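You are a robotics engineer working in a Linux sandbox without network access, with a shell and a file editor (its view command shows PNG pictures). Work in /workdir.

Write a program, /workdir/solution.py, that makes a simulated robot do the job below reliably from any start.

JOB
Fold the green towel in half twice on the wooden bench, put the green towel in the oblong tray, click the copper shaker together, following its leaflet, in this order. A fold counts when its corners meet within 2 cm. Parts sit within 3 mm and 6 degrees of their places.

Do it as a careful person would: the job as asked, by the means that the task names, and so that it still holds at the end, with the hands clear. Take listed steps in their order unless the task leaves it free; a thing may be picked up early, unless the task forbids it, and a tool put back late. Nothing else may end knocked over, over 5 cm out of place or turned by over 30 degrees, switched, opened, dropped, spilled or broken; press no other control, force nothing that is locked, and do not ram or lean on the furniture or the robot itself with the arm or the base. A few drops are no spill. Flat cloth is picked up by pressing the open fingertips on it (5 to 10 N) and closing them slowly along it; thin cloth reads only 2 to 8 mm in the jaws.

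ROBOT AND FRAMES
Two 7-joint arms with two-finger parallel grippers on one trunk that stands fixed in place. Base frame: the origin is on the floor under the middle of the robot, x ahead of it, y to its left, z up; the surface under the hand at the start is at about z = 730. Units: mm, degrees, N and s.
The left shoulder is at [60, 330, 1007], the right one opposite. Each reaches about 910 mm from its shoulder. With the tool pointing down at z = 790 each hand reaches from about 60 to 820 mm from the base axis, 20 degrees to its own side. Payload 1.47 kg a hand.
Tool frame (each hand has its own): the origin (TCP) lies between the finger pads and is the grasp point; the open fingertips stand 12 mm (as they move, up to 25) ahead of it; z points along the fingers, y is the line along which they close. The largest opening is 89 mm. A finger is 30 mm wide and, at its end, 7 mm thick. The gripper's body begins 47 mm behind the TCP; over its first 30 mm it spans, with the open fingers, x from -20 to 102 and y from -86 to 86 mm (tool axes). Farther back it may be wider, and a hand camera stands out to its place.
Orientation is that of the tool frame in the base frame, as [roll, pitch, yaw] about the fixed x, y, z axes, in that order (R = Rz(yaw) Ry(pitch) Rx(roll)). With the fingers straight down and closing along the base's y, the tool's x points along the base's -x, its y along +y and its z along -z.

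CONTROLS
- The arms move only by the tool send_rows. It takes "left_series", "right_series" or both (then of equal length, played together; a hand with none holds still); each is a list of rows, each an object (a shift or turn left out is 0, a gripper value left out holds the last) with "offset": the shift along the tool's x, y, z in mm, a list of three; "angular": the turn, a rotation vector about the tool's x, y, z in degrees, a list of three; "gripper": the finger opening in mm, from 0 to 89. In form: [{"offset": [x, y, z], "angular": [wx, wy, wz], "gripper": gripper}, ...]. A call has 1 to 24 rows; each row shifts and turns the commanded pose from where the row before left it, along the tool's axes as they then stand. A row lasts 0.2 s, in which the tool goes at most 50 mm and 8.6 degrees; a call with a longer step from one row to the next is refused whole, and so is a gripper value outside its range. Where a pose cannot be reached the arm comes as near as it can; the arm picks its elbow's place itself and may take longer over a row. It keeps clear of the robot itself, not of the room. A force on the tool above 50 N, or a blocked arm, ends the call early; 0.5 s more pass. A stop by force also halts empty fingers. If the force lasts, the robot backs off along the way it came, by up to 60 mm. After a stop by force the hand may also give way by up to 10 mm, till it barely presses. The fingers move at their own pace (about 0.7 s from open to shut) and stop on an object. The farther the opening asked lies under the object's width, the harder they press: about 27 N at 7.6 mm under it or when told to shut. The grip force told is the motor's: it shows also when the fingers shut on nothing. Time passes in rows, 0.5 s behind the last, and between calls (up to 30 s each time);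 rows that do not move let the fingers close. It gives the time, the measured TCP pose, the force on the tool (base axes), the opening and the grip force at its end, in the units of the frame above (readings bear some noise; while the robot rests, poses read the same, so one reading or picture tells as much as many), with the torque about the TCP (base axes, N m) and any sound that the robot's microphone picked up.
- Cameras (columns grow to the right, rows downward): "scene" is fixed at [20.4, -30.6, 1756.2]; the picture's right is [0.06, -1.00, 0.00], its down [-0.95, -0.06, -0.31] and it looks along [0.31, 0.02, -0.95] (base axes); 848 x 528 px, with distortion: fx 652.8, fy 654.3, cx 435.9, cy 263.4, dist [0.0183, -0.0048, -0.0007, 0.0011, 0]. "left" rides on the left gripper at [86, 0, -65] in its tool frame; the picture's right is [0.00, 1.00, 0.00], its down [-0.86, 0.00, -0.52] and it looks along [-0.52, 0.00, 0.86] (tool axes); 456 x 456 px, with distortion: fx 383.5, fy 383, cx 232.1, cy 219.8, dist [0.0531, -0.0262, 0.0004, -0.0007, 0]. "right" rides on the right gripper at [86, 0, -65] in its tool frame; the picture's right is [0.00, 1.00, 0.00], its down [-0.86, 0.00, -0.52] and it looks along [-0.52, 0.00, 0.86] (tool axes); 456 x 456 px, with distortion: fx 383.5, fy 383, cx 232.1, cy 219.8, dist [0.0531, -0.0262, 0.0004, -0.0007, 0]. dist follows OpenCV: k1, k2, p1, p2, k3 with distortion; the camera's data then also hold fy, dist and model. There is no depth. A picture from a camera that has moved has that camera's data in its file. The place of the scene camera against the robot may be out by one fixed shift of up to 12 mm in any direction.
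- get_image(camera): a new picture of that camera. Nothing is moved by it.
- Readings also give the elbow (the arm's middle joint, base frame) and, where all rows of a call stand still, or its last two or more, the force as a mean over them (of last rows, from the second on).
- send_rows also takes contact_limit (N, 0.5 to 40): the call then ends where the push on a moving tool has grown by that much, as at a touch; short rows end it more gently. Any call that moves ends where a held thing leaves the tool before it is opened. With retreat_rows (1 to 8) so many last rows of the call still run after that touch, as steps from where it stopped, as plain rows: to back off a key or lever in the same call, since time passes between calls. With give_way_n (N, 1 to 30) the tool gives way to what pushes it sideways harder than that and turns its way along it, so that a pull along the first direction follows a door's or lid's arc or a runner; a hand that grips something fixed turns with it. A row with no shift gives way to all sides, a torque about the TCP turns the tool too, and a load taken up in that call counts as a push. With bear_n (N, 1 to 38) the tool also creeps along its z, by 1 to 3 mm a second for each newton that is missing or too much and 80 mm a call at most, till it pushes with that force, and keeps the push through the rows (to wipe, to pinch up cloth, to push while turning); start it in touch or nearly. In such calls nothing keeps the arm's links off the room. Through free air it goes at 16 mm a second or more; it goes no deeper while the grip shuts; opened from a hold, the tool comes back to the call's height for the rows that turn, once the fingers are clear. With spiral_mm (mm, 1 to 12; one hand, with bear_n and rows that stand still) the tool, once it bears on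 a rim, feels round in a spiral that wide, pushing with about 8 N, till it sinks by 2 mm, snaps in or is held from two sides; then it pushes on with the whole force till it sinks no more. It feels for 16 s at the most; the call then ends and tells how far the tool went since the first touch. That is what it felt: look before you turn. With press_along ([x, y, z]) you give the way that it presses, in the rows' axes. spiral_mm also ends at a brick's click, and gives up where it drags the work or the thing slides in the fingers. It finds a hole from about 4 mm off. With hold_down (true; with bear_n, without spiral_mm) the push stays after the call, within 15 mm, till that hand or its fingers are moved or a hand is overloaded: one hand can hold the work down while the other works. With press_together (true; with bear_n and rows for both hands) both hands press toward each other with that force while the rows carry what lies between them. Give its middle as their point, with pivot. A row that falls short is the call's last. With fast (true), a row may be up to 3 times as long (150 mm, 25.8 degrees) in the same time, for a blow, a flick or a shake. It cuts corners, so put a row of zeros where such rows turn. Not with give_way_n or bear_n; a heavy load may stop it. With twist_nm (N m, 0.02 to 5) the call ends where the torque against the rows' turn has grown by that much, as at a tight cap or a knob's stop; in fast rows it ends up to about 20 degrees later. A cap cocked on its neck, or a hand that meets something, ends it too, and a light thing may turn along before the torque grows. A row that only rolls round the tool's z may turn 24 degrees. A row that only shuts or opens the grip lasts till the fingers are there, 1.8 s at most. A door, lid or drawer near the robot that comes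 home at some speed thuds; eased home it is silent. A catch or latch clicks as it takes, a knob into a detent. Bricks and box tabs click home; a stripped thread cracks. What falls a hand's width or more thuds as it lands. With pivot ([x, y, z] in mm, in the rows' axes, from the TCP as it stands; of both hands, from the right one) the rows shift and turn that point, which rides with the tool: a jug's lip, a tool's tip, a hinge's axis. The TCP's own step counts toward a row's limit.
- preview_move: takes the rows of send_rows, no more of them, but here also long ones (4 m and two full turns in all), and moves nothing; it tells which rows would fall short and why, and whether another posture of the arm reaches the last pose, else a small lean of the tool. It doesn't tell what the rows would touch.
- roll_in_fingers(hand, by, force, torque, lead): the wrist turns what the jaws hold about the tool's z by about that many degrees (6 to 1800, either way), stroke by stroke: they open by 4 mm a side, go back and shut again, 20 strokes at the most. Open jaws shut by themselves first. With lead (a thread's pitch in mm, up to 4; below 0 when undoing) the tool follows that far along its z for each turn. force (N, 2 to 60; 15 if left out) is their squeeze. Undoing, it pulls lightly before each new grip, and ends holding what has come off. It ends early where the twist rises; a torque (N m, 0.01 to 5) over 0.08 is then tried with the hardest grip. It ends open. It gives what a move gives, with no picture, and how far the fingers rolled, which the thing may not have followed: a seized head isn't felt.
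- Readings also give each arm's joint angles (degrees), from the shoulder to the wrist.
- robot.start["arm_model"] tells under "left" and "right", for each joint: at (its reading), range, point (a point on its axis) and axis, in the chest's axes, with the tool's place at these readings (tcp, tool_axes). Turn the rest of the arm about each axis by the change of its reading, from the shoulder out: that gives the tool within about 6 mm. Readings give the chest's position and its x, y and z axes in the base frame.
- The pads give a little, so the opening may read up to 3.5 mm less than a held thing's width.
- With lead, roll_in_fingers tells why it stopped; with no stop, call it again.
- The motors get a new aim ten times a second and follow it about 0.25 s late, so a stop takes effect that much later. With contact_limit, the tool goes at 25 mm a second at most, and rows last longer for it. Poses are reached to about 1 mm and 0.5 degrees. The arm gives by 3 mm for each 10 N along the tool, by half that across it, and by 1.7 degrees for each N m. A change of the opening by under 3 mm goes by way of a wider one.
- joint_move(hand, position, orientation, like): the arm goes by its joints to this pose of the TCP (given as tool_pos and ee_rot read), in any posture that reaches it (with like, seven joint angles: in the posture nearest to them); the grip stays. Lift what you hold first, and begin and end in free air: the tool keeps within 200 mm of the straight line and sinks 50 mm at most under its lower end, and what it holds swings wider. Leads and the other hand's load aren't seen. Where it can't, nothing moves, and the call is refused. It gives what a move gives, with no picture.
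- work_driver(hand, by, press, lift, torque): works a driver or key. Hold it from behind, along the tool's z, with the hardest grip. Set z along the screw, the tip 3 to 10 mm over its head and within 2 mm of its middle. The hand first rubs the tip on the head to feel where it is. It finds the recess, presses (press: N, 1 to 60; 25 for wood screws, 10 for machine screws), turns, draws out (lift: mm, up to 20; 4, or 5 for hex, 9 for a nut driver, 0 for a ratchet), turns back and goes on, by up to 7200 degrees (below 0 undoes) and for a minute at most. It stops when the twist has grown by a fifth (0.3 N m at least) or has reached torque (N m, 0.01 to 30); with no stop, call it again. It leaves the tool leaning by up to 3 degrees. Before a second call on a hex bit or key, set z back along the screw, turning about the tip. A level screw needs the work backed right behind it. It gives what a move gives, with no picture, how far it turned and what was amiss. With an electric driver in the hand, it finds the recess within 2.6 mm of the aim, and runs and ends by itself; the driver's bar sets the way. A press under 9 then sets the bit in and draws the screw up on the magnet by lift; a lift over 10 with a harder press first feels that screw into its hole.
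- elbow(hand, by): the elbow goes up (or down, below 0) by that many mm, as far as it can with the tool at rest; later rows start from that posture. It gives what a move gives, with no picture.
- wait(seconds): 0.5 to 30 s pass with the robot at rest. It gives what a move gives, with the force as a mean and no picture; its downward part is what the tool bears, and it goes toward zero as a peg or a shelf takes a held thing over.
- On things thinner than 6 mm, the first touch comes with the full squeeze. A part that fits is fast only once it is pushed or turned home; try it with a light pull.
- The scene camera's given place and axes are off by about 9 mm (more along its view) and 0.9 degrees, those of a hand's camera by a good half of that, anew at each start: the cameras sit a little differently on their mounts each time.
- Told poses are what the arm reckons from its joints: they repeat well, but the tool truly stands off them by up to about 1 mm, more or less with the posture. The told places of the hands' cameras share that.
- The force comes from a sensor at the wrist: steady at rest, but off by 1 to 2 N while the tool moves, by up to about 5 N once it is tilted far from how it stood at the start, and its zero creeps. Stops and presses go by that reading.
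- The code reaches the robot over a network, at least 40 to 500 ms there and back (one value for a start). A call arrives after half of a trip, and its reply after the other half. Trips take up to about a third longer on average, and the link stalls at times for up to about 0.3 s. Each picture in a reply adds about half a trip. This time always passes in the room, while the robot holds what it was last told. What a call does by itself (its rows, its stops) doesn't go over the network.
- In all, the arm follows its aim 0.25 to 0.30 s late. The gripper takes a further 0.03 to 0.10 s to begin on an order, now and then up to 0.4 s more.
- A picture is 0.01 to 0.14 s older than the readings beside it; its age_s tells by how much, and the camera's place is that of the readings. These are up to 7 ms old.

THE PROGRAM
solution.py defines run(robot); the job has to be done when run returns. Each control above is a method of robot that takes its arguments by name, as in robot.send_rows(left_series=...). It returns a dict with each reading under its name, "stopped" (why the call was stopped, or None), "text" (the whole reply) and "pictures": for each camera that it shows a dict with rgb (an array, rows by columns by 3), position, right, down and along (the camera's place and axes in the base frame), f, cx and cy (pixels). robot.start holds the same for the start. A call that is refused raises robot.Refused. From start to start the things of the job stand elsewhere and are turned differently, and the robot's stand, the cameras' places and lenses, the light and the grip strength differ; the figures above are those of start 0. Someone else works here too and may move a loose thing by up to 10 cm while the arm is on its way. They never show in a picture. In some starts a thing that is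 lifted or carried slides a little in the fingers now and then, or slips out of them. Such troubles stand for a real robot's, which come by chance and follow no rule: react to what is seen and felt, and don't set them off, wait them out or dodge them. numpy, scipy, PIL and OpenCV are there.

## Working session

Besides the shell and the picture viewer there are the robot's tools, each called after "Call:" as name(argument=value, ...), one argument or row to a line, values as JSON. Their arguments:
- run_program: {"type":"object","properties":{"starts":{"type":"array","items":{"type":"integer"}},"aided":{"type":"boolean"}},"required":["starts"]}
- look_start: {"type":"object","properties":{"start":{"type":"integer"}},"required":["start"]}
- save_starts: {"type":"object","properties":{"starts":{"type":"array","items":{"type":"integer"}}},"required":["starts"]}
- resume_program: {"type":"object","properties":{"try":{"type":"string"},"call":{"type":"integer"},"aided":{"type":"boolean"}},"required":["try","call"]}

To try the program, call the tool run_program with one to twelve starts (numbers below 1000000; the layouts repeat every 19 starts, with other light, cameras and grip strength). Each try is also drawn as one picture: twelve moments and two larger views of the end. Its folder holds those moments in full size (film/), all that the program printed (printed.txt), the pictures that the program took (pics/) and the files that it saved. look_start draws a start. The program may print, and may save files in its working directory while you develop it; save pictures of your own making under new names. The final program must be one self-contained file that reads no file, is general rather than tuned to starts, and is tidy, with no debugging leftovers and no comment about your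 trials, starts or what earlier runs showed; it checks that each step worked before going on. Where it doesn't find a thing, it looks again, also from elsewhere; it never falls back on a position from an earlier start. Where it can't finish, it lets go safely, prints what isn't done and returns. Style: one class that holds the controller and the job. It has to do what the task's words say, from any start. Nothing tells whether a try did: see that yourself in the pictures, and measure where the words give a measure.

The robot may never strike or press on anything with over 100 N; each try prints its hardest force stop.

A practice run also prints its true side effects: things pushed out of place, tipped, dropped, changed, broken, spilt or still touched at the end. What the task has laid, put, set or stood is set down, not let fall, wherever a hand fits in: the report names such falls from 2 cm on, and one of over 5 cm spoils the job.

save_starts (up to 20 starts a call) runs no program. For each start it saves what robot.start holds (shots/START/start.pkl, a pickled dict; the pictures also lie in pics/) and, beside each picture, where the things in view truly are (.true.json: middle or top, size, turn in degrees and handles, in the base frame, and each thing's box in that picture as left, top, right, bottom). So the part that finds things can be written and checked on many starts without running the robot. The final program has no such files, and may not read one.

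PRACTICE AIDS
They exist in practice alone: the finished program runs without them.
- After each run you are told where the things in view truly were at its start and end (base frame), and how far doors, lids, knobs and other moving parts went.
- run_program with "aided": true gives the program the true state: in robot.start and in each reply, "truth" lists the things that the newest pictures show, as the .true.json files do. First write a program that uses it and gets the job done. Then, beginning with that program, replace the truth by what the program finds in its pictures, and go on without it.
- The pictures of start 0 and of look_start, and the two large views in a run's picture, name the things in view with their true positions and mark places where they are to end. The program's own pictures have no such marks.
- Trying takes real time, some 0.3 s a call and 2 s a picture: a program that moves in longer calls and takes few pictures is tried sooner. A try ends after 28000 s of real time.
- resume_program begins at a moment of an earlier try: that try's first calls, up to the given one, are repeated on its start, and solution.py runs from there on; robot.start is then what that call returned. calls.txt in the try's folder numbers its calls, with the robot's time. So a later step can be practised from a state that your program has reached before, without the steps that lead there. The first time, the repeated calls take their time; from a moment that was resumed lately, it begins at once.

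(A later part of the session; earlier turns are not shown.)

```bash
cd /workdir/dev; cat b_vision.py b2_parts.py
```

```text
# ---------------------------------------------------------------- cameras

def make_view(picture, mount=np.zeros(6)):
    """A picture with its camera model; `mount` corrects the camera's place and turn."""
    told = Rotation.from_matrix(np.array([picture[k] for k in ("right", "down", "along")], float).T)
    return SimpleNamespace(
        rgb=np.ascontiguousarray(picture["rgb"]),
        matrix=np.array([[picture["f"], 0, picture["cx"]],
                         [0, picture.get("fy", picture["f"]), picture["cy"]], [0, 0, 1.0]]),
        dist=np.array(picture.get("dist", np.zeros(5)), float),
        position=np.array(picture["position"], float) + told.apply(mount[:3]),
        frame=(told * Rotation.from_rotvec(mount[3:], degrees=True)).as_matrix())


def at_height(xy, z):
    xy = np.asarray(xy, float)
    return np.concatenate([xy, np.full(xy.shape[:-1] + (1,), float(z))], -1)


def project(view, points):
    local = (points - view.position) @ view.frame
    depth = np.maximum(local[..., 2], 1.0)
    x, y = np.clip(local[..., 0] / depth, -1.3, 1.3), np.clip(local[..., 1] / depth, -1.3, 1.3)
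    k1, k2, p1, p2, k3 = view.dist
    r2 = x * x + y * y
    gain = 1 + r2 * (k1 + r2 * (k2 + r2 * k3))
    u = x * gain + 2 * p1 * x * y + p2 * (r2 + 2 * x * x)
    v = y * gain + 2 * p2 * x * y + p1 * (r2 + 2 * y * y)
    return np.stack([u, v], -1) * np.diag(view.matrix)[:2] + view.matrix[:2, 2]


def in_view(view, pixels):
    return ((pixels > 4) & (pixels < np.array(view.rgb.shape[1::-1]) - 5)).all(-1)


def on_plane(view, pixels, z):
    flat = cv2.undistortPoints(np.asarray(pixels, float).reshape(-1, 1, 2), view.matrix, view.dist)[:, 0]
    rays = at_height(flat, 1.0) @ view.frame.T
    return view.position[:2] + rays[:, :2] * ((z - view.position[2]) / rays[:, 2])[:, None]


def sample(view, points, image=None):
    pixels = project(view, points).astype(np.float32)
    return cv2.remap(view.rgb if image is None else image, pixels, None, cv2.INTER_LINEAR)


def plan_grid(origin, size, z, scale=1.0):
    """The points of a plan view at height z: x along the columns, y along the rows."""
    x, y = np.meshgrid(origin[0] + np.arange(0, size[0], scale), origin[1] + np.arange(0, size[1], scale))
    return at_height(np.dstack([x, y]), z)


def disc(radius):
    return cv2.getStructuringElement(cv2.MORPH_ELLIPSE, (2 * radius + 1, 2 * radius + 1))


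def chroma(rgb, blur=1.0):
    """Log ratios of red to green and of green to blue, and the log brightness."""
    log = np.log(cv2.GaussianBlur(rgb.astype(np.float32), (0, 0), blur) + 6.0)
    return log[..., 0] - log[..., 1], log[..., 1] - log[..., 2], log.mean(-1)


def largest_blob(mask):
    outlines = cv2.findContours(mask.astype(np.uint8), cv2.RETR_EXTERNAL, cv2.CHAIN_APPROX_NONE)[0]
    blob = np.zeros(mask.shape, np.uint8)
    if outlines:
        cv2.drawContours(blob, [max(outlines, key=cv2.contourArea)], -1, 1, -1)
    return blob


def peak(three):
    """Where the parabola through three samples has its top, from the middle one."""
    a, b, c = three
    return float(0.5 * (a - c) / min(a - 2 * b + c, -1e-9))


def rough_mount(pictures, middle):
    """The mount correction under which the towel's outline is the same in all pictures."""
    outlines = []
    for view in map(make_view, pictures):
        towel = see_towel(view, middle)
        if towel is None:
            return np.zeros(6)
        pixels = project(view, at_height(towel.outline, CLOTH_Z))
        outlines.append(pixels[in_view(view, pixels)])

    def strays(m):
        lines = [on_plane(make_view(picture, m), pixels, CLOTH_Z) for picture, pixels in zip(pictures, outlines)]
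        return np.append(cKDTree(lines[0]).query(np.concatenate(lines[1:])[::8])[0], 2 * m / MOUNT_SPREAD)

    return least_squares(strays, np.zeros(6), loss="cauchy", f_scale=3.0, x_scale=MOUNT_SPREAD, max_nfev=40).x


def fit_mount(pictures, middle):
    """The mount correction under which the towel's checks fall on the same places in all pictures."""
    origin, size, half = np.asarray(middle) - 300.0, 600, 16
    grid = plan_grid(origin, (size, size), CLOTH_Z)
    mount = rough_mount(pictures, middle)
    for search in (12, 5):
        views = [make_view(picture, mount) for picture in pictures]
        plans = [sample(view, grid) for view in views]
        insides = [cv2.erode(towel_mask(plan), disc(half + 3)) for plan in plans]
        greys = [cv2.GaussianBlur(plan[..., 0].astype(np.float32), (0, 0), 1.0) for plan in plans]
        marks = cv2.goodFeaturesToTrack(greys[0], 80, 0.1, 25, mask=insides[0], blockSize=15)
        if marks is None:
            return None
        pairs, wide = [], half + search
        for k in range(1, len(views)):
            found = []
            for u, v in marks[:, 0].astype(int):
                if not insides[k][v, u] or min(u, v) < wide or max(u, v) >= size - wide:
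                    continue
                score = cv2.matchTemplate(greys[k][v - wide:v + wide + 1, u - wide:u + wide + 1],
                                          greys[0][v - half:v + half + 1, u - half:u + half + 1],
                                          cv2.TM_CCOEFF_NORMED)
                _, best, _, (i, j) = cv2.minMaxLoc(score)
                if best > 0.8 and 0 < min(i, j) and max(i, j) < 2 * search:
                    found.append([[u, v], [u + i - search + peak(score[j, i - 1:i + 2]),
                                           v + j - search + peak(score[j - 1:j + 2, i])]])
            if len(found) < 6:
                return None
            points = at_height(origin + np.array(found), CLOTH_Z)
            pairs.append((pictures[k], project(views[0], points[:, 0]), project(views[k], points[:, 1])))

        def misfit(m):
            first = make_view(pictures[0], m)
            gaps = [on_plane(first, a, CLOTH_Z) - on_plane(make_view(picture, m), b, CLOTH_Z)
                    for picture, a, b in pairs]
            return np.append(np.concatenate(gaps), m / MOUNT_SPREAD)

        mount = least_squares(misfit, mount, loss="soft_l1").x
    return mount if np.median(np.abs(misfit(mount))) < 1.0 else None


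# ---------------------------------------------------------------- seeing the towel and the tray

def towel_mask(plan, scale=1.0):
    red, yellow, light = chroma(plan, 0.8)
    green = cv2.morphologyEx(((red < -0.2) & (yellow > 0.08)).astype(np.uint8), cv2.MORPH_OPEN, disc(1))
    reach = max(2, round(7 / scale))
    body = largest_blob(cv2.morphologyEx(green, cv2.MORPH_CLOSE, disc(reach)))
    near = cv2.dilate(body, disc(reach))
    around = (cv2.dilate(near, disc(2 * reach)) > near) & (yellow > 0.15)
    if not around.any():
        return body
    wood, cloth = np.median(red[around]), np.median(red[(green & body) > 0])
    dyed = (red < (wood + cloth) / 2 + 0.05) & (yellow > 0.05)
    stripe = (red < wood - 0.13) & (yellow > 0.05) & (light > np.median(light[body > 0]))
    mask = cv2.morphologyEx(((dyed | stripe) & (near > 0)).astype(np.uint8) | body, cv2.MORPH_CLOSE, disc(2))
    return largest_blob(cv2.morphologyEx(mask, cv2.MORPH_OPEN, disc(2)))


def see_towel(view, middle, z=CLOTH_Z, span=640, scale=1.0):
    """The towel's outline and axes around `middle`, or None. `sides`: the lengths of the left, right and near side."""
    origin = np.asarray(middle[:2], float) - span / 2
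    mask = towel_mask(sample(view, plan_grid(origin, (span, span), z, scale)), scale)
    if mask.sum() * scale ** 2 < 2500:
        return None
    outline = cv2.findContours(mask, cv2.RETR_EXTERNAL, cv2.CHAIN_APPROX_NONE)[0][0][:, 0] * scale + origin
    centre, _, turn = cv2.minAreaRect(outline.astype(np.float32))
    towel = SimpleNamespace(
        view=view, outline=outline, middle=np.array(centre), ahead=direction(wrap(turn, 90)),
        share=mask.sum() * scale ** 2 / TOWEL_SIZE.prod(),
        whole=bool(in_view(view, project(view, at_height(outline, z))).all()))
    towel.left = across(towel.ahead)
    towel.left = unit(sum(side * corner(towel, end, side) for end in (1, -1) for side in (1, -1)))
    towel.ahead = -across(towel.left)
    towel.sides = np.array([distance(corner(towel, 1, side), corner(towel, -1, side)) for side in (1, -1)]
                           + [distance(corner(towel, -1, 1), corner(towel, -1, -1))])
    return towel


def corner(towel, end, side):
    """The far (end 1) or near (-1), left (side 1) or right (-1) corner of the outline."""
    return towel.outline[np.argmax(towel.outline @ (end * towel.ahead + side * towel.left))]


def edge_point(towel, point, outward):
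    """`point` moved along `outward` onto the towel's edge, as wide as a finger sees it; None if there is none."""
    along, aside = (towel.outline - point) @ outward, (towel.outline - point) @ across(outward)
    lanes = [along[np.abs(aside - lane) < 1.5] for lane in range(-15, 16, 3)]
    reaches = [lane.max() for lane in lanes if len(lane)]
    return point + outward * np.percentile(reaches, 75) if reaches else None



# ---------------------------------------------------------------- seeing the shaker's parts

def ramp(value, low, high):
    return np.clip((value - low) / (high - low), 0.0, 1.0).astype(np.float32)


def colour_maps(view):
    """How much each pixel looks like each material, judged against the wood in the same picture."""
    red, yellow, light = chroma(view.rgb, 0.8)
    wood = (red > 0.03) & (red < 0.35) & (yellow > 0.18) & (yellow < 0.55) & (light > 3.9)
    if wood.mean() < 0.01:
        wood[:] = True
    red, yellow, light = (channel - np.median(channel[wood]) for channel in (red, yellow, light))
    grey = ramp(red + yellow, -0.13, -0.28) * ramp(red, -0.38, -0.3)
    return {"copper": ramp(red, 0.08, 0.25),
            "black": ramp(light, -0.55, -0.85) * ramp(red, 0.2, 0.05) * ramp(red, -0.55, -0.4),
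            "dyed": ramp(red, -0.3, -0.38),
            "pale": grey * ramp(light, -0.95, -0.7)}


def silhouette(view, rings, places, count=32):
    """Points on the outline of a round thing at each of `places`, and the ways out from it, on the bench's plane."""
    normals = direction(np.arange(count) * 360.0 / count).T
    radius, height = np.array(rings, float).T
    zoom = (view.position[2] - BENCH_Z) / (view.position[2] - BENCH_Z - height)
    centres = view.position[:2] + (places[:, None] - view.position[:2]) * zoom[:, None]
    outermost = np.argmax(centres @ normals.T + (radius * zoom)[:, None], axis=1)
    rim = np.take_along_axis(centres, outermost[..., None], 1) + (radius * zoom)[outermost][..., None] * normals
    return rim, normals


def likeness(view, colour, rings, places):
    """For each place, how well the outline of these rings parts the given colour from others, from 0 to 1."""
    rim, normals = silhouette(view, rings, places)
    inner, close, outer = (sample(view, at_height(rim + way * normals, BENCH_Z), colour) for way in (-3.5, -1.0, 2.5))
    core = sample(view, at_height((rim + rim.mean(1, keepdims=True)) / 2, BENCH_Z), colour)
    return np.maximum(np.maximum(inner, close) - outer, 0).mean(1) * (0.8 + 0.2 * core.mean(1))


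def fit_lip(view, part, place, foot):
    """`place` moved so that the part's lip falls on its edge in the picture, and the share of it that does."""
    image = cv2.GaussianBlur(view.rgb.astype(np.float32) @ np.float32(part.mix), (0, 0), 0.7)
    rings, ways = np.add(part.lip, (0, foot)), np.arange(-4.0, 4.1, 0.25)
    for _ in range(3):
        rim, normals = silhouette(view, rings, place[None], 72)
        moved = silhouette(view, rings, place + np.eye(2), 72)[0]
        slopes = np.column_stack([*((moved - rim) * normals).sum(-1), np.ones(72)])
        profiles = sample(view, at_height(rim[0][:, None] + ways[:, None] * normals[:, None], BENCH_Z), image)
        rises = np.maximum(np.gradient(profiles, axis=1), 1e-3)
        weights = (rises / rises.max(1, keepdims=True)) ** 6
        edges = weights @ ways / weights.sum(1)
        trust = ramp(rises.max(1), 0.0, np.median(rises.max(1)) / 2)
        fit = least_squares(lambda x: trust * (slopes @ x - edges), np.zeros(3), loss="cauchy", f_scale=0.4)
        place = place + fit.x[:2]
    return place, np.mean(trust * (np.abs(slopes @ fit.x - edges) < 0.8))


def outline_rings(part, stacked):
    """The rings of the part on the bench, or of all that has its colour once it tops the shaker."""
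    if not stacked:
        return np.array(part.rings, float)
    below = PARTS[:PARTS.index(part) + 1]
    return np.concatenate([np.add(other.rings, (0, other.seat)) for other in below if other.colour == part.colour])


def see_parts(views, parts, top, around, span, least):
    """The places of those `parts` that stand upright within `span` of `around`; `top` tops the shaker."""
    colours = [colour_maps(view) for view in views]
    grid = plan_grid(np.asarray(around) - span, (2 * span, 2 * span), BENCH_Z, min(3.0, span / 12))
    found = {}
    for part in parts:
        rings = outline_rings(part, part == top)
        middles = grid + [0.0, 0.0, rings[-len(part.rings):, 1].mean()]
        likely = sum(sample(view, middles, cv2.blur(colour[part.colour], (61, 61)))
                     for view, colour in zip(views, colours)) > 0.05
        for place in found.values():
            likely &= np.linalg.norm(grid[..., :2] - place, axis=2) > 25 + part.rings[0][0]
        places = grid[likely][:30000, :2]
        if len(places):
            scores = [likeness(view, colour[part.colour], rings, places) for view, colour in zip(views, colours)]
            scores = np.sort(scores, axis=0)[-2:].mean(0)
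            DBG(part.name, places[np.argmax(scores)], scores.max())
            if scores.max() > least:
                found[part.name] = places[np.argmax(scores)]
    return found


def see_leaflet(view, around):
    """Points of the bench that the leaflet stands on or hides, beyond `around`."""
    grid = plan_grid(np.asarray(around) - [0.0, 350.0], (400, 700), BENCH_Z, 2.0)
    colours = colour_maps(view)
    paper = (sample(view, grid, colours["pale"] - cv2.dilate(colours["dyed"], disc(5))) > 0.3).astype(np.uint8)
    outlines = cv2.findContours(cv2.morphologyEx(paper, cv2.MORPH_OPEN, disc(1)), cv2.RETR_EXTERNAL,
                                cv2.CHAIN_APPROX_NONE)[0]
    sheets = [line[:, 0] for line in outlines if cv2.contourArea(line) > 1500]
    return np.concatenate([np.zeros((0, 2))] + [grid[line[:, 1], line[:, 0], :2] for line in sheets])


def see_tray(view, around):
    """The tray's middle and axes, found by its dark rim, or None; `left` runs across it."""
    origin, scale, half = np.asarray(around) - 400.0, 2.0, 88
    colours = colour_maps(view)
    dark = sample(view, plan_grid(origin, (800, 800), TRAY_RIM_Z, scale), colours["black"] - 0.5)
    best = (0.0, 0.0, (0, 0))
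    for turn in np.arange(-90.0, 90.0, 1.5):
        beyond = off_tray(SimpleNamespace(middle=np.zeros(2), ahead=direction(turn)),
                          plan_grid((-half * scale,) * 2, (2 * half * scale,) * 2, 0.0, scale)[..., :2])
        template = np.float32(-beyond * np.exp(-(beyond / 3.5) ** 2))
        _, score, _, place = cv2.minMaxLoc(cv2.matchTemplate(dark, template / template.clip(0).sum(), cv2.TM_CCORR))
        best = max(best, (score, turn, place))
    score, turn, place = best
    DBG("tray", score)
    if score < 0.4:
        return None
    return SimpleNamespace(middle=origin + np.add(place, half) * scale, ahead=direction(turn), left=direction(turn + 90))


def off_tray(tray, points):
    """How far these points lie outside the tray's rim; below 0 inside it."""
    offsets = (points - tray.middle) @ np.column_stack([tray.ahead, across(tray.ahead)])
    over = np.abs(offsets) - TRAY_SIZE / 2 + TRAY_CORNER
    return np.linalg.norm(over.clip(0), axis=-1) + over.max(-1).clip(None, 0) - TRAY_CORNER


def see_bench_edge(towel):
    """The x at which the bench ends between the towel and the robot."""
    near = towel.outline[:, 0].min() - 5
    strip = sample(towel.view, plan_grid((near - 120, towel.middle[1] - 120), (120, 240), BENCH_Z))
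    profile = np.log(np.median(strip, axis=0)[::-1] + 6.0)
    return near + 5 - np.argmax(np.append(np.abs(profile - profile[0]).max(1) > 0.25, True))
```

```bash
cd /workdir/dev; cat e_shaker.py h_dev.py mock.py sm.sh ws.sh crop.py off.py ed.py lint.py g3.py
```

```text
    # ------------------------------------------------------------ shaker

    def find_parts(self, top, around):
        """Look for the shaker, built up to `top`, and the parts still to come; True if it and the next are seen."""
        wanted = PARTS[PARTS.index(top):]
        self.places = {}
        for shift in ((0, 0), (0, 280), (0, -280), (-100, 100)):
            spot = np.asarray(around) + shift
            out = self.azimuth("right", spot)
            views = [make_view(self.view_from_above("right", spot, height, out + turn, slant), self.mount["right"])
                     for height, turn, slant in ((400, -110, 27.0), (480, 0, 0.0), (400, 110, 27.0))]
            self.leaflet = np.concatenate([self.leaflet, see_leaflet(views[1], spot)])
            self.places = {**see_parts(views, wanted, top, spot, 330, 0.5), **self.places}
            if all(part.name in self.places for part in wanted[:2]):
                return True
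        return False

    def overhead(self, part, stacked, heading):
        """The pose that has the right hand's camera straight above the part."""
        p = pose((0, 0), 0, heading, lean(heading, 14.0))
        camera = at_height(self.places[part.name], BENCH_Z + max(outline_rings(part, stacked)[-1, 1] + 190, 255))
        p[:3] = camera - axes(p) @ CAMERA_PLACE
        return p

    def sight(self, part, stacked, heading):
        """Take the part's exact place from a picture from overhead; False if it is no longer there."""
        self.rise(["right"], CLEAR)
        self.swing("right", self.overhead(part, stacked, heading))
        view = self.look("right")
        found = see_parts([view], [part], part if stacked else None, self.places[part.name], 15, 0.6)
        self.places[part.name], share = fit_lip(view, part, (found or self.places)[part.name], part.seat * stacked)
        self.pt(f"sight share {share:.2f}", part)
        return share > (0.45 if found else 0.6)

    def is_under_hand(self, part, least):
        return bool(see_parts([self.look("right")], [part], None, self.where("right")[:2], 6, least))

    def holds(self, part):
        return abs(self.width("right") - part.size) < 5 and self.state["right_grasp_force"] > 5

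    def choose_heading(self, part, top, failed):
        """The heading with which the hand has most room at the part and at the shaker."""
        here, there = self.places[part.name], self.places[top.name]
        others = [place for name, place in self.places.items() if name != part.name]
        out = self.azimuth("right", (here + there) / 2)

        def merit(heading):
            pick, put = pose(here, 0, heading), pose(there, 0, heading)
            body = min(room(pick, self.leaflet, 30, 115, 86) + 25, room(put, self.leaflet, 30, 115, 86) + 55)
            if top != PARTS[0]:
                body = min(body, room(pick, there, 25, 115, 86) - 32)
            fingers = room(pick, others, 15, 15, 50) - 32
            wrist = min(distance(place - 100 * direction(heading), self.shoulder["right"]) for place in (here, there))
            tried = sum(abs(wrap(heading - other, 180)) < 30 for other in failed)
            return 3 * min(body, 35) + min(fingers, 20) + min(wrist, 220) / 2 - 25 * tried - abs(heading - out) / 15

        for heading in sorted(out + np.arange(-150, 151, 10), key=merit, reverse=True):
            if all(self.posture("right", self.overhead(thing, thing == top, heading))[1] < 2 for thing in (part, top)):
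                return heading
        return out

    def settle(self, p):
        """Bring the right hand to the pose, and once or twice more if it stops beside it."""
        for _ in range(3):
            if not self.move({"right": [(p, None)]}, step=20):
                return False
            if distance(self.where("right"), p) < 0.6:
                break
        return True

    def lower(self, p, step=2.0, force=4.0):
        """Take the right hand gently toward the pose; True if it meets something on the way."""
        before = self.state["right_force"][2]
        free = self.move({"right": [(p, None)]}, step=step, contact_limit=force)
        return not free or self.state["right_force"][2] - before > 2.5

    def pick(self, part, heading):
        """Grip the part from above; False if it is not in the hand then."""
        grasp = pose(self.places[part.name], BENCH_Z + part.hold + tips(part.size), heading)
        self.move({"right": [(pose(grasp, BENCH_Z + CLEAR, heading), part.size + 18)]})
        if self.lower(shifted(grasp, z=15), 20) or self.lower(grasp, 5) or not self.settle(grasp):
            return False
        if not self.is_under_hand(part, 0.35):
            return False
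        self.move({"right": [(self.where("right"), part.size + gap) for gap in (4, -12, -12)]})
        self.pt("gripped", part)
        return self.holds(part)

    def insert(self, part, top, heading):
        """Carry the held part over the shaker and lower it into its seat; False if it has not gone in."""
        foot = BENCH_Z + part.hold + tips(part.size)
        rim = pose(self.places[top.name] + self.bias(part), foot + outline_rings(top, True)[-1, 1], heading)
        here, level = self.where("right"), max(rim[2] + 16, foot + 70)
        way = [shifted(here, z=8), pose(here, level, heading), pose(rim, level, heading)]
        if not (self.move({"right": [(p, None) for p in way]}, step=20) and self.holds(part)):
            return False
        if level > rim[2] + 20 and self.lower(shifted(rim, z=16), 10):
            return False
        if not (self.settle(shifted(rim, z=12)) and self.is_under_hand(PARTS[0], 0.15)):
            return False
        self.pt("above", part, top)
        if not (self.lower(shifted(rim, z=-20)) and self.holds(part) and self.is_under_hand(PARTS[0], 0.15)):
            return False
        self.pt(f"touch {self.where('right')[2] - rim[2]:.1f}", part, top)
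        if self.where("right")[2] > rim[2] - 4.5:
            self.move({"right": [(self.where("right"), None)] * 6}, bear_n=9, spiral_mm=4)
            self.pt(f"spiral {self.where('right')[2] - rim[2]:.1f}", part, top)
        return self.where("right")[2] <= rim[2] - 4.5 and self.holds(part)

    def put_back(self, part):
        """Set the part down where it came from, if the hand still holds it, and take the hand away."""
        here = self.where("right")
        home = pose(self.places[part.name], BENCH_Z + part.hold + tips(part.size), here[3])
        if self.holds(part) and here[2] > home[2] + 2:
            level = max(here[2] + 25, home[2] + 80)
            self.move({"right": [(pose(p, level, here[3]), None) for p in (here, home)]}, step=15)
            if not self.lower(shifted(home, z=15), 10):
                self.lower(shifted(home, z=-4))
        self.let_go()

    def let_go(self):
        """Open the right hand a little and take it straight up."""
        if self.state["right_grasp_force"] > 5:
            self.grip(["right"], min(self.width("right") + 18, OPEN))
        self.rise(["right"], CLEAR)

    def press_home(self, part, heading, snaps):
        """Press on the part till it snaps, if it is one that does; True if its top then stands where it should."""
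        level = BENCH_Z + outline_rings(part, True)[-1, 1] + tips(10)
        p = pose(self.places[part.name], level, heading)
        self.grip(["right"], 10)
        self.move({"right": [(pose(p, BENCH_Z + CLEAR, heading), None)]})
        if self.settle(shifted(p, z=16)) and self.is_under_hand(PARTS[0], 0.15) and self.lower(shifted(p, z=-6)):
            for force in (18, 28, 36) if part.snaps else (6,):
                self.move({"right": [(self.where("right"), None)] * 10}, bear_n=force)
                if self.snaps > snaps:
                    break
        miss = self.where("right")[2] - level
        self.rise(["right"], CLEAR)
        self.pt(f"pressed {miss:.1f} snaps {self.snaps - snaps}", part)
        return abs(miss) < 3 and (self.snaps > snaps or not part.snaps)

    def add_part(self, part, top, around):
        """Put the part on the shaker that is built up to `top`."""
        failed = []
        while True:
            if len(failed) == 6:
                raise RuntimeError(f"the {part.name} does not go into its place")
            if (failed or not {part.name, top.name} <= set(self.places)) and not self.find_parts(top, around):
                raise RuntimeError(f"the {top.name} and the {part.name} are not both seen upright")
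            heading, snaps = self.choose_heading(part, top, failed), self.snaps
            if (self.sight(top, True, heading) and self.sight(part, False, heading)
                    and self.pick(part, heading) and self.insert(part, top, heading)):
                break
            self.put_back(part)
            failed.append(heading)
        del self.places[top.name]
        self.places[part.name] = self.where("right")[:2]
        self.let_go()
        for attempt in range(3):
            if attempt and not self.sight(part, True, heading):
                self.find_parts(part, around)
            if top == PARTS[0] or part.name in self.places and self.press_home(part, heading, snaps):
                return
        raise RuntimeError(f"the {part.name} does not sit home")

    def build_shaker(self, around):
        self.park("left")
        self.places = {}
        for top, part in zip(PARTS, PARTS[1:]):
            self.add_part(part, top, around)

import time, pickle
class Dev(Job):
    npic=0; ncall=0; t0=time.time()
    def __init__(s,robot):
        s.k=start_id(robot)
        if 'arm_model' not in robot.start: robot.start['arm_model']=ARM
        super().__init__(robot); s.truth={}; s.learn(robot.start)
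    def learn(s,reply):
        for t in reply.get('truth') or []: s.truth[t['name']]=t
    def tagof(s):
        import sys
        f=sys._getframe(2); n=[]
        while f and len(n)<2:
            if f.f_code.co_name not in('call','move','swing','picture','look','<listcomp>','<dictcomp>'): n.append(f.f_code.co_name)
            f=f.f_back
        return '<'.join(n)
    def call(s,control,**a):
        tag=s.tagof()
        try: reply=super().call(control,**a)
        except s.robot.Refused as e:
            print('REFUSED',tag,control,str(e)[:300]); raise
        s.learn(reply); s.ncall+=1
        if control=='get_image':
            cam=a['camera']; p=dict(reply['pictures'][cam]); s.npic+=1
            name=f'p{s.npic:03d}_{cam}'
            cv2.imwrite(name+'.png',p.pop('rgb')[...,::-1])
            pickle.dump(dict(cam=p,state={k:v for k,v in s.state.items() if k not in('pictures','truth','arm_model')},truth=dict(s.truth),tag=tag,mount=s.mount[cam]),open(name+'.pkl','wb'))
            print(f'#{s.ncall} PIC',name,tag)
        elif control!='preview_move':
            hs=[h for h in HANDS if h+'_series' in a or a.get('hand')==h]
            L=reply; I=lambda v:[int(round(x)) for x in v]
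            print(f"#{s.ncall} [{tag}] {'' if control=='send_rows' else control}{'B' if 'bear_n' in a else ''} t={L['time_s']}",' | '.join(f"{h[0]} {np.round(s.where(h)[:3],1).tolist()} {I(s.where(h)[3:])} F{L[h+'_force']} w{L[h+'_grip_width']} g{L[h+'_grasp_force']} J{I(L[h+'_joint angles'])} M{L[h+'_moment']}" for h in hs))
            ex=[l for l in L['text'].split('\n') if not l.startswith(("left_","right_","chest","time_s","left joints","right joints"))]
            if ex: print('    !!',' / '.join(ex)[:500])
        return reply
    def corners(s):
        return np.array(s.truth['green towel']['own_corners'],float) if 'green towel' in s.truth else np.zeros((4,3))
    def note(s,tag):
        if 'green towel' not in s.truth: return 0
        if not any(t['name']=='green towel' for t in s.state.get('truth') or []): tag+='(stale)'
        t=s.truth['green towel']; C=s.corners(); d=max(np.linalg.norm(a-b) for a in C for b in C); e=max(distance(a,b) for a in C for b in C)
        I=lambda v:[int(round(x)) for x in v]
        print('  towel',tag,'NL',I(C[1]),'FL-NL',I(C[0]-C[1]),'NR-NL',I(C[2]-C[1]),'FR-NR',I(C[3]-C[2]),'top',int(t.get('top_z',0)),'open',t['lies_open'],'span',round(d),round(e))
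        return d
    def pt(s,tag,*ps):
        o=[]
        for p in ps:
            t=s.truth.get(NAMES[p.name])
            if t: o.append(f"{p.name} {[int(x) for x in t['centre'][:2]+t['foot_top_z']]} t{t['tilt']}"+(f" err{(s.places[p.name]-t['centre'][:2]).round(1).tolist()}" if tag[:2] in('si','su') else ''))
        print('  parts',tag,' | '.join(o))
    V={}
    def note_tray(s,t):
        if 'tray' in s.truth: print('  tray err',(t.middle-s.truth['tray']['top'][:2]).round(),round(bearing(t.ahead)-wrap(s.truth['tray']['yaw']+90,180)),s.truth['tray']['top'][:2])
    def bias(s,part): return s.V.get('off',0)*direction(s.k*47+PARTS.index(part)*100)
def DBG(*a): print('   dbg',*[np.round(x,2) if not isinstance(x,str) else x for x in a])
NAMES=dict(boot='shaker boot',tin='shaker tin',strainer='strainer',dome='shaker dome',cap='shaker cap')
FF=0.8; TWIST=0
"""Crude stand-in robot: integrates rows, replays saved pictures nearest in pose. Only to catch exceptions."""
import sys,runpy,pickle,numpy as np,os,glob
from scipy.spatial.transform import Rotation as R
sys.path.insert(0,'/workdir/dev'); from off import load
class Robot:
    class Refused(Exception): pass
    def __init__(s,k,dirs):
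        s.start=pickle.load(open(f'/workdir/shots/{k}/start.pkl','rb')); s.P=[r for d in dirs for r in load(d)]
        s.s={a:b for a,b in s.start.items() if a not in('pictures','arm_model')}; s.s.update(stopped=None,text='',truth=list(s.P[-1]['truth'].values())); s.n=0; s.i=-1
    def r(s):
        s.n+=1; assert s.n<3000; return dict(s.s)
    def send_rows(s,**a):
        L={len(v) for k,v in a.items() if k.endswith('series')}; assert len(L)==1 and 0<max(L)<=24,L
        for h in('left','right'):
            for row in a.get(h+'_series',[]):
                assert np.linalg.norm(row['offset'])<=50 and np.linalg.norm(row['angular'])<=8.6 and 0<=row.get('gripper',0)<=89,row
                q=R.from_euler('xyz',s.s[h+'_ee_rot'],degrees=True)
                s.s[h+'_tool_pos']=(s.s[h+'_tool_pos']+q.apply(row['offset'])).tolist(); s.s[h+'_ee_rot']=(q*R.from_rotvec(row['angular'],degrees=True)).as_euler('xyz',degrees=True).tolist()
                if 'gripper' in row: g=row['gripper']; s.s[h+'_grip_width']={46:57,51:63,22:33,0:4}.get(g,g)
        return s.r()
    def joint_move(s,hand,position,orientation,like=None):
        s.s[hand+'_tool_pos']=position; s.s[hand+'_ee_rot']=orientation; return s.r()
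    def wait(s,seconds): return s.r()
    def get_image(s,camera):
        C=[(i,r) for i,r in enumerate(s.P) if r['hand']==camera]
        def d(x):
            i,r=x; pen=0.01*((i-s.i-1)%1000)
            if camera=='scene': return pen
            t=r['state']; return pen+np.linalg.norm(np.subtract(t[camera+'_tool_pos'],s.s[camera+'_tool_pos']))+100*(R.from_euler('xyz',t[camera+'_ee_rot'],degrees=True).inv()*R.from_euler('xyz',s.s[camera+'_ee_rot'],degrees=True)).magnitude()
        if not C: return dict(s.r(),pictures={camera:s.start['pictures'][camera]})
        s.i,r=min(C,key=d); s.s['truth']=list(r['truth'].values())
        return dict(s.r(),pictures={camera:r['cam']})
os.makedirs('/tmp/mock',exist_ok=True); os.chdir('/tmp/mock')
k=sys.argv[1]; rb=Robot(k,[f'/workdir/runs/{x}_start{k}' for x in sys.argv[2:]])
runpy.run_path('/workdir/solution.py')['run'](rb); print('mock calls',rb.n)
#!/bin/bash
# sm.sh RUN regex [starts]: matching log lines, compact
cd /workdir; R=$1; X=$2; shift 2; L="$@"; [ -z "$L" ] && L=$(ls -d runs/${R}_* | sed 's/.*start//')
for k in $L; do echo "== $k"; grep -E "$X" runs/${R}_start$k/log.txt | sed -E 's/, /,/g; s/^ +(towel|dbg|parts) / /; s/ open [0-9.]+//; s/FL-NL |NR-NL |FR-NR |NL //g; s/ top / z/; s/ span / s/; s/ J\[.*//; s/ +/ /g' | cut -c1-${W:-130}; done
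#!/bin/bash
# ws.sh RUN: jaw widths at pinches/lifts, rest and inside measures
for d in /workdir/runs/$1_*; do echo -n "${d##*start}: "; grep -oE "towel (pinched|lifted) w[^N]*|dbg (rest|inside) [-0-9.]+|FAIL.*|ALL OK" $d/log.txt | sed 's/towel //; s/inched w//; s/ifted w//; s/dbg //' | tr '\n' ' ' | tr -s ' '; echo; done
import sys,pickle,cv2,numpy as np
exec(''.join(open('/workdir/dev/'+f).read() for f in('a_geom.py','b_vision.py')))
def crop(f,W=300,R=170,hand=None):
    im=cv2.imread(f); r=pickle.load(open(f[:-3]+'pkl','rb'))
    if 'scene' in f:
        r['cam']['rgb']=im; v=make_view(r['cam']); c=np.array(r['truth']['green towel']['centre'],float)
        if hand: c=(c+2*np.array(min((r['state'][h+'_tool_pos'] for h in HANDS),key=lambda p:np.linalg.norm(p-c))))/3-[0,0,20]
        px=project(v,c); z=W/2/(v.matrix[0,0]*R/((c-v.position)@v.frame[:,2]))
        im=cv2.warpAffine(im,np.array([[z,0,W/2-z*px[0]],[0,z,W/2-z*px[1]]]),(W,W),flags=cv2.INTER_CUBIC)
    else: im=cv2.resize(im,(W,W),interpolation=cv2.INTER_AREA)
    im=cv2.convertScaleAbs(im,alpha=min(2,200/np.percentile(im,97)))
    cv2.putText(im,f.split('start')[1][:-4],(3,12),0,.4,(0,255,255),1); return im
if __name__=='__main__':
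    cols,W,R=map(int,sys.argv[1:4]); ims=[crop(f,W,R,True) for f in sys.argv[4:]]
    while len(ims)%cols: ims.append(0*ims[0])
    cv2.imwrite('/workdir/my/a.png',np.vstack([np.hstack(ims[k:k+cols]) for k in range(0,len(ims),cols)]))
import glob,pickle,cv2,numpy as np,sys
def load(d):
    out=[]
    for f in sorted(glob.glob(d+'/p[0-9]*.pkl')):
        r=pickle.load(open(f,'rb')); r['cam']['rgb']=cv2.imread(f[:-3]+'png')[...,::-1].copy(); r['name']=f.split('/')[-1][:-4]; r['hand']=r['name'].split('_')[1]; out.append(r)
    return out
def sub(f,*prs):
    s=open(f).read()
    for a,b in zip(prs[::2],prs[1::2]):
        assert a in s,(f,a); s=s.replace(a,b)
    open(f,'w').write(s)
import ast,sys,builtins,symtable
src=open(sys.argv[1]).read(); t=ast.parse(src); top=symtable.symtable(src,'s','exec')
G={s.get_name() for s in top.get_symbols() if s.is_assigned() or s.is_imported()}|set(dir(builtins)); used=set()
def walk(tb):
    for s in tb.get_symbols():
        if s.is_referenced() and (s.is_global() or tb is top):
            used.add(s.get_name())
            if s.get_name() not in G: print('UNDEFINED',s.get_name(),'in',tb.get_name())
    for c in tb.get_children(): walk(c)
walk(top)
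A={n.name for n in ast.walk(t) if isinstance(n,ast.FunctionDef)}|{n.attr for n in ast.walk(t) if isinstance(n,ast.Attribute) and isinstance(n.ctx,ast.Store)}|{x.id for c in t.body if isinstance(c,ast.ClassDef) for n in c.body if isinstance(n,ast.Assign) for x in n.targets}
U=set()
for n in ast.walk(t):
    if isinstance(n,ast.Attribute):
        U.add(n.attr)
        if isinstance(n.value,ast.Name) and n.value.id in('self','s','job') and n.attr not in A: print('NO ATTR',n.attr,n.lineno)
if len(sys.argv)>2:
    print('unused',[g for g in G-set(dir(builtins))-used],[n.name for c in t.body if isinstance(c,ast.ClassDef) for n in c.body if isinstance(n,ast.FunctionDef) and n.name not in U])
def run(robot):
    s=Dev(robot); k=s.k; h='right'
    V=dict(off=0); V.update(VAR.get(k,{})); print(k,V); s.V=V
    s.rise(HANDS,330); s.park('right'); s.park('left')
    c=see_towel(s.look('scene'),(550,0),span=1400,scale=3.0); T=c.middle
    s.calibrate('right',T); print(s.mount['right'].round(2))
    try: s.build_shaker(T+[0,-345]); print('ALL OK')
    except RuntimeError as e: print('FAIL',e)
```

View /workdir/start0/pics/000_scene.png

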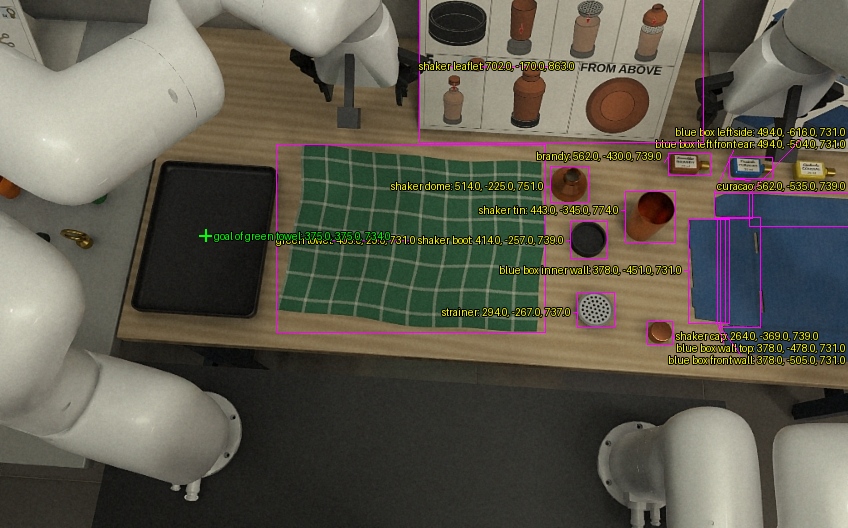

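```bash
cd /workdir; ls runs | tail -30; ./dev/ws.sh 029; ./dev/ws.sh 028; ls runs/029_start10 | head -70 | tr '\n' ' '; cat shots/0/pics/*scene.true.json | head -c 3500; nproc
```

```text
025_start14
025_start15
025_start2
025_start4
025_start9
026_start15
027_start0
027_start14
027_start16
027_start2
027_start4
027_start5
027_start7
027_start9
028_start1
028_start12
028_start13
028_start15
028_start17
028_start18
028_start3
028_start6
029_start1
029_start10
029_start11
029_start12
029_start17
029_start18
029_start8
029_start9
1: p[2.9, 2.9] p[10.9] p[4.0] rest 14.32 p[5.1] rest 69.31 p[3.5] l3.5 inside 291.83 p[7.7] l5.1 inside -12.71 ALL OK 
10: p[4.3, 1.9] p[4.3, 8.1] p[2.5, 8.1] FAIL the corners of the first fold do not meet 
11: p[3.8, 4.5] p[9.9] p[6.7] rest 44.05 p[11.2] l10.2 inside -12.83 ALL OK 
12: p[2.8, 3.2] p[6.4] rest 40.16 p[7.6] l7.1 inside -16.97 ALL OK 
17: p[4.2, 2.7] p[9.5] p[11.8] p[5.7] rest 18.38 p[4.2] rest 72.5 p[6.1] l5.3 inside -13.75 ALL OK 
18: p[4.4, 4.0] p[6.5] rest 39.36 p[7.2] l6.1 inside -5.31 ALL OK 
8: p[2.7, 2.4] p[8.3] rest 55.76 p[4.1] l4.1 inside -16.0 ALL OK 
9: p[4.3, 3.6] p[6.9] rest 46.49 p[10.8] l10.8 inside 3.25 p[6.9] l3.2 inside 1.12 ALL OK 
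1: p[2.9, 2.9] p[8.0] rest -36.05 p[7.2] l4.8 inside 2.04 p[7.7] l4.0 inside -0.87 FAIL the boot and the tin are not both seen upright 
12: p[2.8, 2.8] FAIL the two layers of the towel's end do not come into the jaws 
13: p[3.2, 3.2] p[10.8] rest -35.71 p[7.5] l4.0 inside -17.51 FAIL the boot and the tin are not both seen upright 
15: p[3.1, 2.7] p[8.0] rest -61.76 p[7.1] l4.4 inside -19.38 FAIL the tin does not go into its place 
17: p[3.4, 3.0] p[10.6] rest -27.69 p[10.3] rest -25.13 p[4.2] rest -38.14 FAIL the corners of the second fold do not meet 
18: p[3.6, 3.6] p[0.0] p[10.8] rest -60.98 p[9.1] l7.2 inside -9.97 FAIL the cap does not go into its place 
3: p[3.3, 3.5] p[7.3] rest -40.76 p[5.5] l4.4 inside -19.5 FAIL the tin does not go into its place 
6: p[2.7, 3.9] p[8.2] rest -40.82 p[11.3] l11.3 inside -16.05 ALL OK 
calls.txt film film.png log.txt p001_scene.pkl p001_scene.png p002_left.pkl p002_left.png p003_left.pkl p003_left.png p004_left.pkl p004_left.png p005_left.pkl p005_left.png p006_right.pkl p006_right.png p007_right.pkl p007_right.png p008_right.pkl p008_right.png p009_right.pkl p009_right.png p010_right.pkl p010_right.png p011_right.pkl p011_right.png p012_right.pkl p012_right.png p013_right.pkl p013_right.png p014_right.pkl p014_right.png p015_left.pkl p015_left.png p016_right.pkl p016_right.png p017_left.pkl p017_left.png pics printed.txt solution.py {"time_s": 0.0, "things": [{"name": "green towel", "centre": [405.0, 29.0, 731.0], "corners": [[262.0, 247.0, 731.0], [254.0, -176.0, 731.0], [554.0, -179.0, 732.0], [563.0, 244.0, 731.0]], "top_z": 732.0, "own_corners": [[563.0, 244.0, 731.0], [262.0, 247.0, 731.0], [254.0, -176.0, 731.0], [554.0, -179.0, 732.0]], "lies_open": 1.0, "box": [276, 144, 545, 332]}, {"name": "wooden bench", "top": [499.0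, -251.0, 730.0], "size": [1477.0, 580.0], "yaw": 90.0}, {"name": "tray", "top": [375.0, 375.0, 734.0], "size": [194.0, 259.0], "yaw": -90.0}, {"name": "shaker boot", "centre": [414.0, -257.0, 739.0], "size": [58.0, 58.0, 18.0], "yaw": 8.0, "tilt": 0, "foot_top_z": [730.0, 748.0], "box": [570, 221, 607, 258]}, {"name": "shaker tin", "centre": [443.0, -345.0, 774.0], "size": [58.0, 57.0, 88.0], "yaw": -84.0, "tilt": 0, "foot_top_z": [730.0, 818.0], "box": [625, 191, 675, 242]}, {"name": "strainer", "centre": [294.0, -267.0, 737.0], "size": [58.0, 58.0, 14.0], "yaw": 77.0, "tilt": 0, "foot_top_z": [730.0, 743.0], "box": [577, 292, 614, 327]}, {"name": "shaker dome", "centre": [514.0, -225.0, 751.0], "size": [64.0, 64.0, 43.0], "yaw": 74.0, "tilt": 0, "foot_top_z": [730.0, 773.0], "box": [550, 166, 588, 202]}, {"name": "shaker cap", "centre": [264.0, -369.0, 739.0], "size": [34.0, 34.0, 19.0], "yaw": -141.0, "tilt": 0, "foot_top_z": [730.0, 749.0], "box": [647, 321, 672, 344]}, {"name": "brandy", "centre": [562.0, -430.0, 739.0], "size": [66.0, 33.0, 19.0], "yaw": -90.0, "tilt": 0, "foot_top_z": [730.0, 749.0], "box": [668, 153, 710, 175]}, {"name": "blue box left front ear", "centre": [494.0, -504.0, 731.0], "handles": [[484.0, -481.0, 731.0]], "moves": "turns", "axis": [1.0, 0.0, 0.0], "pivot": [494.0, -533.0, 731.0], "now": -0.0, "shut_open": [90.0, 0.0], "box": [714, 193, 752, 218]}, {"name": "blue box inner wall", "centre": [378.0, -451.0, 731.0], "handles": [[378.0, -435.0, 731.0]], "moves": "turns", "axis": [1.0, 0.0, 0.0], "pivot": [378.0, -475.0, 731.0], "now": 0.0, "shut_open": [90.0, 0.0], "box": [688, 219, 725, 323]}, {"name": "curacao", "centre": [562.0, -535.0, 739.0], "size": [66.0, 33.0, 19.0], "yaw": -90.0, "tilt": 0, "foot_top_z": [730.0, 749.0], "box": [729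, 157, 772, 178]}, {"name": "blue box wall top", "centre": [378.0, -478.0, 731.0], "moves": "turns", "axis": [1.0, 0.0, 0.0], "pivot": [378.0, -482.0, 731.0], "now": -0.0, "shut_open": [90.0, 0.0], "box": [717, 219, 729, 323]}, {"name": "blue box front wall", "centre": [378.0, -505.0, 731.0], "moves": "turns", "axis": [1.0, 0.0, 0.0], "pivot": [378.0, -530.0, 731.0], "now": -0.0, "shut_open": [90.0, 0.0], "box": [720, 217, 760, 327]}, {"name": "blue box left side", "centre": [494.0, -616.0, 731.0], "moves": "turns", "axis": [0.0, -1.0, 0.0], "pivot": [470.0, -616.0, 731.0], "now": 0.0, "shut_open": [90.0, 0.0], "box": [749, 193, 854, 226]}, {"name": "shaker leaflet", "centre": [702.0, -170.0, 863.0], "size": [420.0, 193.0, 265.0], "yaw": -90.0, "tilt": 0, "foot_top_z": [730.0, 995.0], "box": [419, -11, 703, 142]}]}2
```

```bash
cd /workdir; W=110 ./dev/sm.sh 029 'towel (FOLD|TRAY|slid)' 1 8 9 11 12 18;  W=110 ./dev/sm.sh 028 'towel (FOLD2|TRAY)' 1 3 6 13 15 18
```

```text
== 1
 slid [-9. 0.] [383,253,731] [300,1,0] [-2,-423,0] [300,2,1] z732 s521 521
 FOLD1 [372,253,731] [-10,-1,7] [-2,-421,0] [-6,6,6] z746 s421 421
 slid [ 0. -20.] [371,234,731] [-9,-1,7] [-1,-421,0] [-6,6,6] z746 s421 421
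 FOLD2 [374,228,731] [-11,0,1] [-22,-12,9] [-4,13,-10] z748 s27 26
 slid [114. -65.] [447,12,731] [0,-11,1] [10,-23,9] [-13,-2,-9] z748 s27 25
 TRAY [443,20,731] [-2,-12,1] [5,-28,6] [-12,0,-6] z753 s29 29
 TRAY [444,296,735] [-5,-2,1] [5,-15,5] [-11,0,-5] z774 s17 16
== 8
 slid [-26. 1.] [436,145,731] [298,0,0] [-6,-420,0] [300,-2,1] z732 s518 518
 FOLD1 [417,141,731] [-23,1,6] [6,-419,0] [-28,9,7] z747 s421 421
 slid [20. 0.] [435,142,731] [-22,2,6] [7,-420,0] [-28,9,7] z747 s423 423
 FOLD2 [440,143,731] [-24,3,0] [-2,6,11] [-29,2,-9] z757 s32 32
 slid [ 85. -60.] [486,-64,731] [-4,-23,0] [-6,-1,11] [-5,-29,-9] z757 s32 32
 TRAY [489,218,735] [-8,-13,0] [-7,12,12] [-7,-30,-11] z776 s33 31
== 9
 FOLD1 [386,304,731] [-11,0,6] [-14,-421,0] [-7,6,6] z746 s421 421
 slid [ 0. -5.] [386,300,731] [-10,0,6] [-14,-421,0] [-7,6,7] z746 s421 421
 FOLD2 [388,295,731] [-11,0,1] [-12,-2,10] [-5,6,-6] z750 s18 17
 slid [105. -70.] [450,74,731] [-1,-11,1] [2,-13,9] [-7,-4,-6] z750 s18 18
 TRAY [458,335,735] [-6,-2,1] [-6,29,7] [-4,-24,-5] z771 s32 31
 TRAY [459,335,735] [-7,-5,1] [-5,26,6] [-6,-23,-4] z781 s31 31
== 11
 FOLD1 [295,294,731] [-26,0,5] [3,-419,0] [-26,11,6] z747 s420 420
 FOLD2 [293,286,731] [-26,1,0] [-9,-3,12] [-28,2,-11] z757 s37 37
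 slid [126. -64.] [373,75,731] [-2,-26,0] [4,-9,12] [-5,-28,-11] z756 s37 37
 TRAY [380,345,735] [-5,-15,0] [-3,13,11] [0,-32,-10] z775 s34 32
== 12
 slid [-47. 0.] [436,183,731] [299,2,0] [-2,-423,0] [301,4,1] z732 s521 521
 FOLD1 [427,182,731] [-9,-1,4] [0,-421,0] [-6,8,6] z746 s421 421
 slid [50. 5.] [476,188,731] [-8,-1,4] [-1,-421,0] [-5,7,6] z746 s421 421
 FOLD2 [481,185,731] [-9,-1,0] [-6,-1,9] [-5,5,-4] z750 s13 12
 slid [ 76. -65.] [517,-39,731] [1,-9,0] [2,-6,9] [-6,-4,-4] z751 s12 11
 TRAY [528,249,735] [-3,2,1] [-3,5,8] [-6,-4,-4] z761 s10 9
== 18
 FOLD1 [396,293,731] [-8,1,7] [-17,-421,0] [-4,7,7] z746 s422 422
 FOLD2 [399,294,731] [-9,1,1] [-17,1,7] [-2,4,-6] z750 s20 20
 slid [ 72. -62.] [430,76,731] [-1,-8,1] [-1,-16,7] [-4,-2,-7] z750 s19 19
 TRAY [420,366,735] [-8,4,2] [-3,-9,5] [-7,0,-5] z777 s14 14
== 1
 FOLD2 [374,226,731] [-3,3,2] [-19,-10,6] [-1,6,-5] z751 s22 21
 TRAY [435,294,735] [-9,15,0] [-1,-5,6] [-5,0,-5] z765 s22 22
 TRAY [435,294,735] [-14,17,0] [-3,-1,5] [-6,1,-3] z774 s22 22
== 3
 FOLD2 [429,169,731] [2,4,1] [-3,-3,5] [-6,-1,-3] z760 s14 14
 TRAY [551,199,735] [-7,12,2] [-2,14,8] [1,-7,-5] z772 s16 14
== 6
 FOLD2 [234,249,731] [-3,0,1] [-9,-4,7] [0,5,-3] z758 s12 10
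 TRAY [294,301,735] [-6,13,2] [-1,10,6] [-6,-2,-3] z778 s14 14
== 13
 FOLD2 [438,202,731] [6,5,1] [2,-4,6] [4,2,-3] z765 s11 10
 TRAY [461,248,735] [-7,15,2] [2,11,6] [-1,2,-3] z774 s17 17
== 15
 FOLD2 [393,256,731] [2,6,2] [-11,-5,6] [-2,2,-6] z751 s18 17
 TRAY [481,296,735] [-11,19,1] [3,6,5] [-4,-1,-4] z775 s22 22
== 18
 FOLD2 [382,277,731] [2,5,2] [-9,-9,10] [35,-9,-7] z752 s37 36
 TRAY [421,336,735] [-13,18,1] [3,15,22] [7,30,-19] z776 s46 46
```

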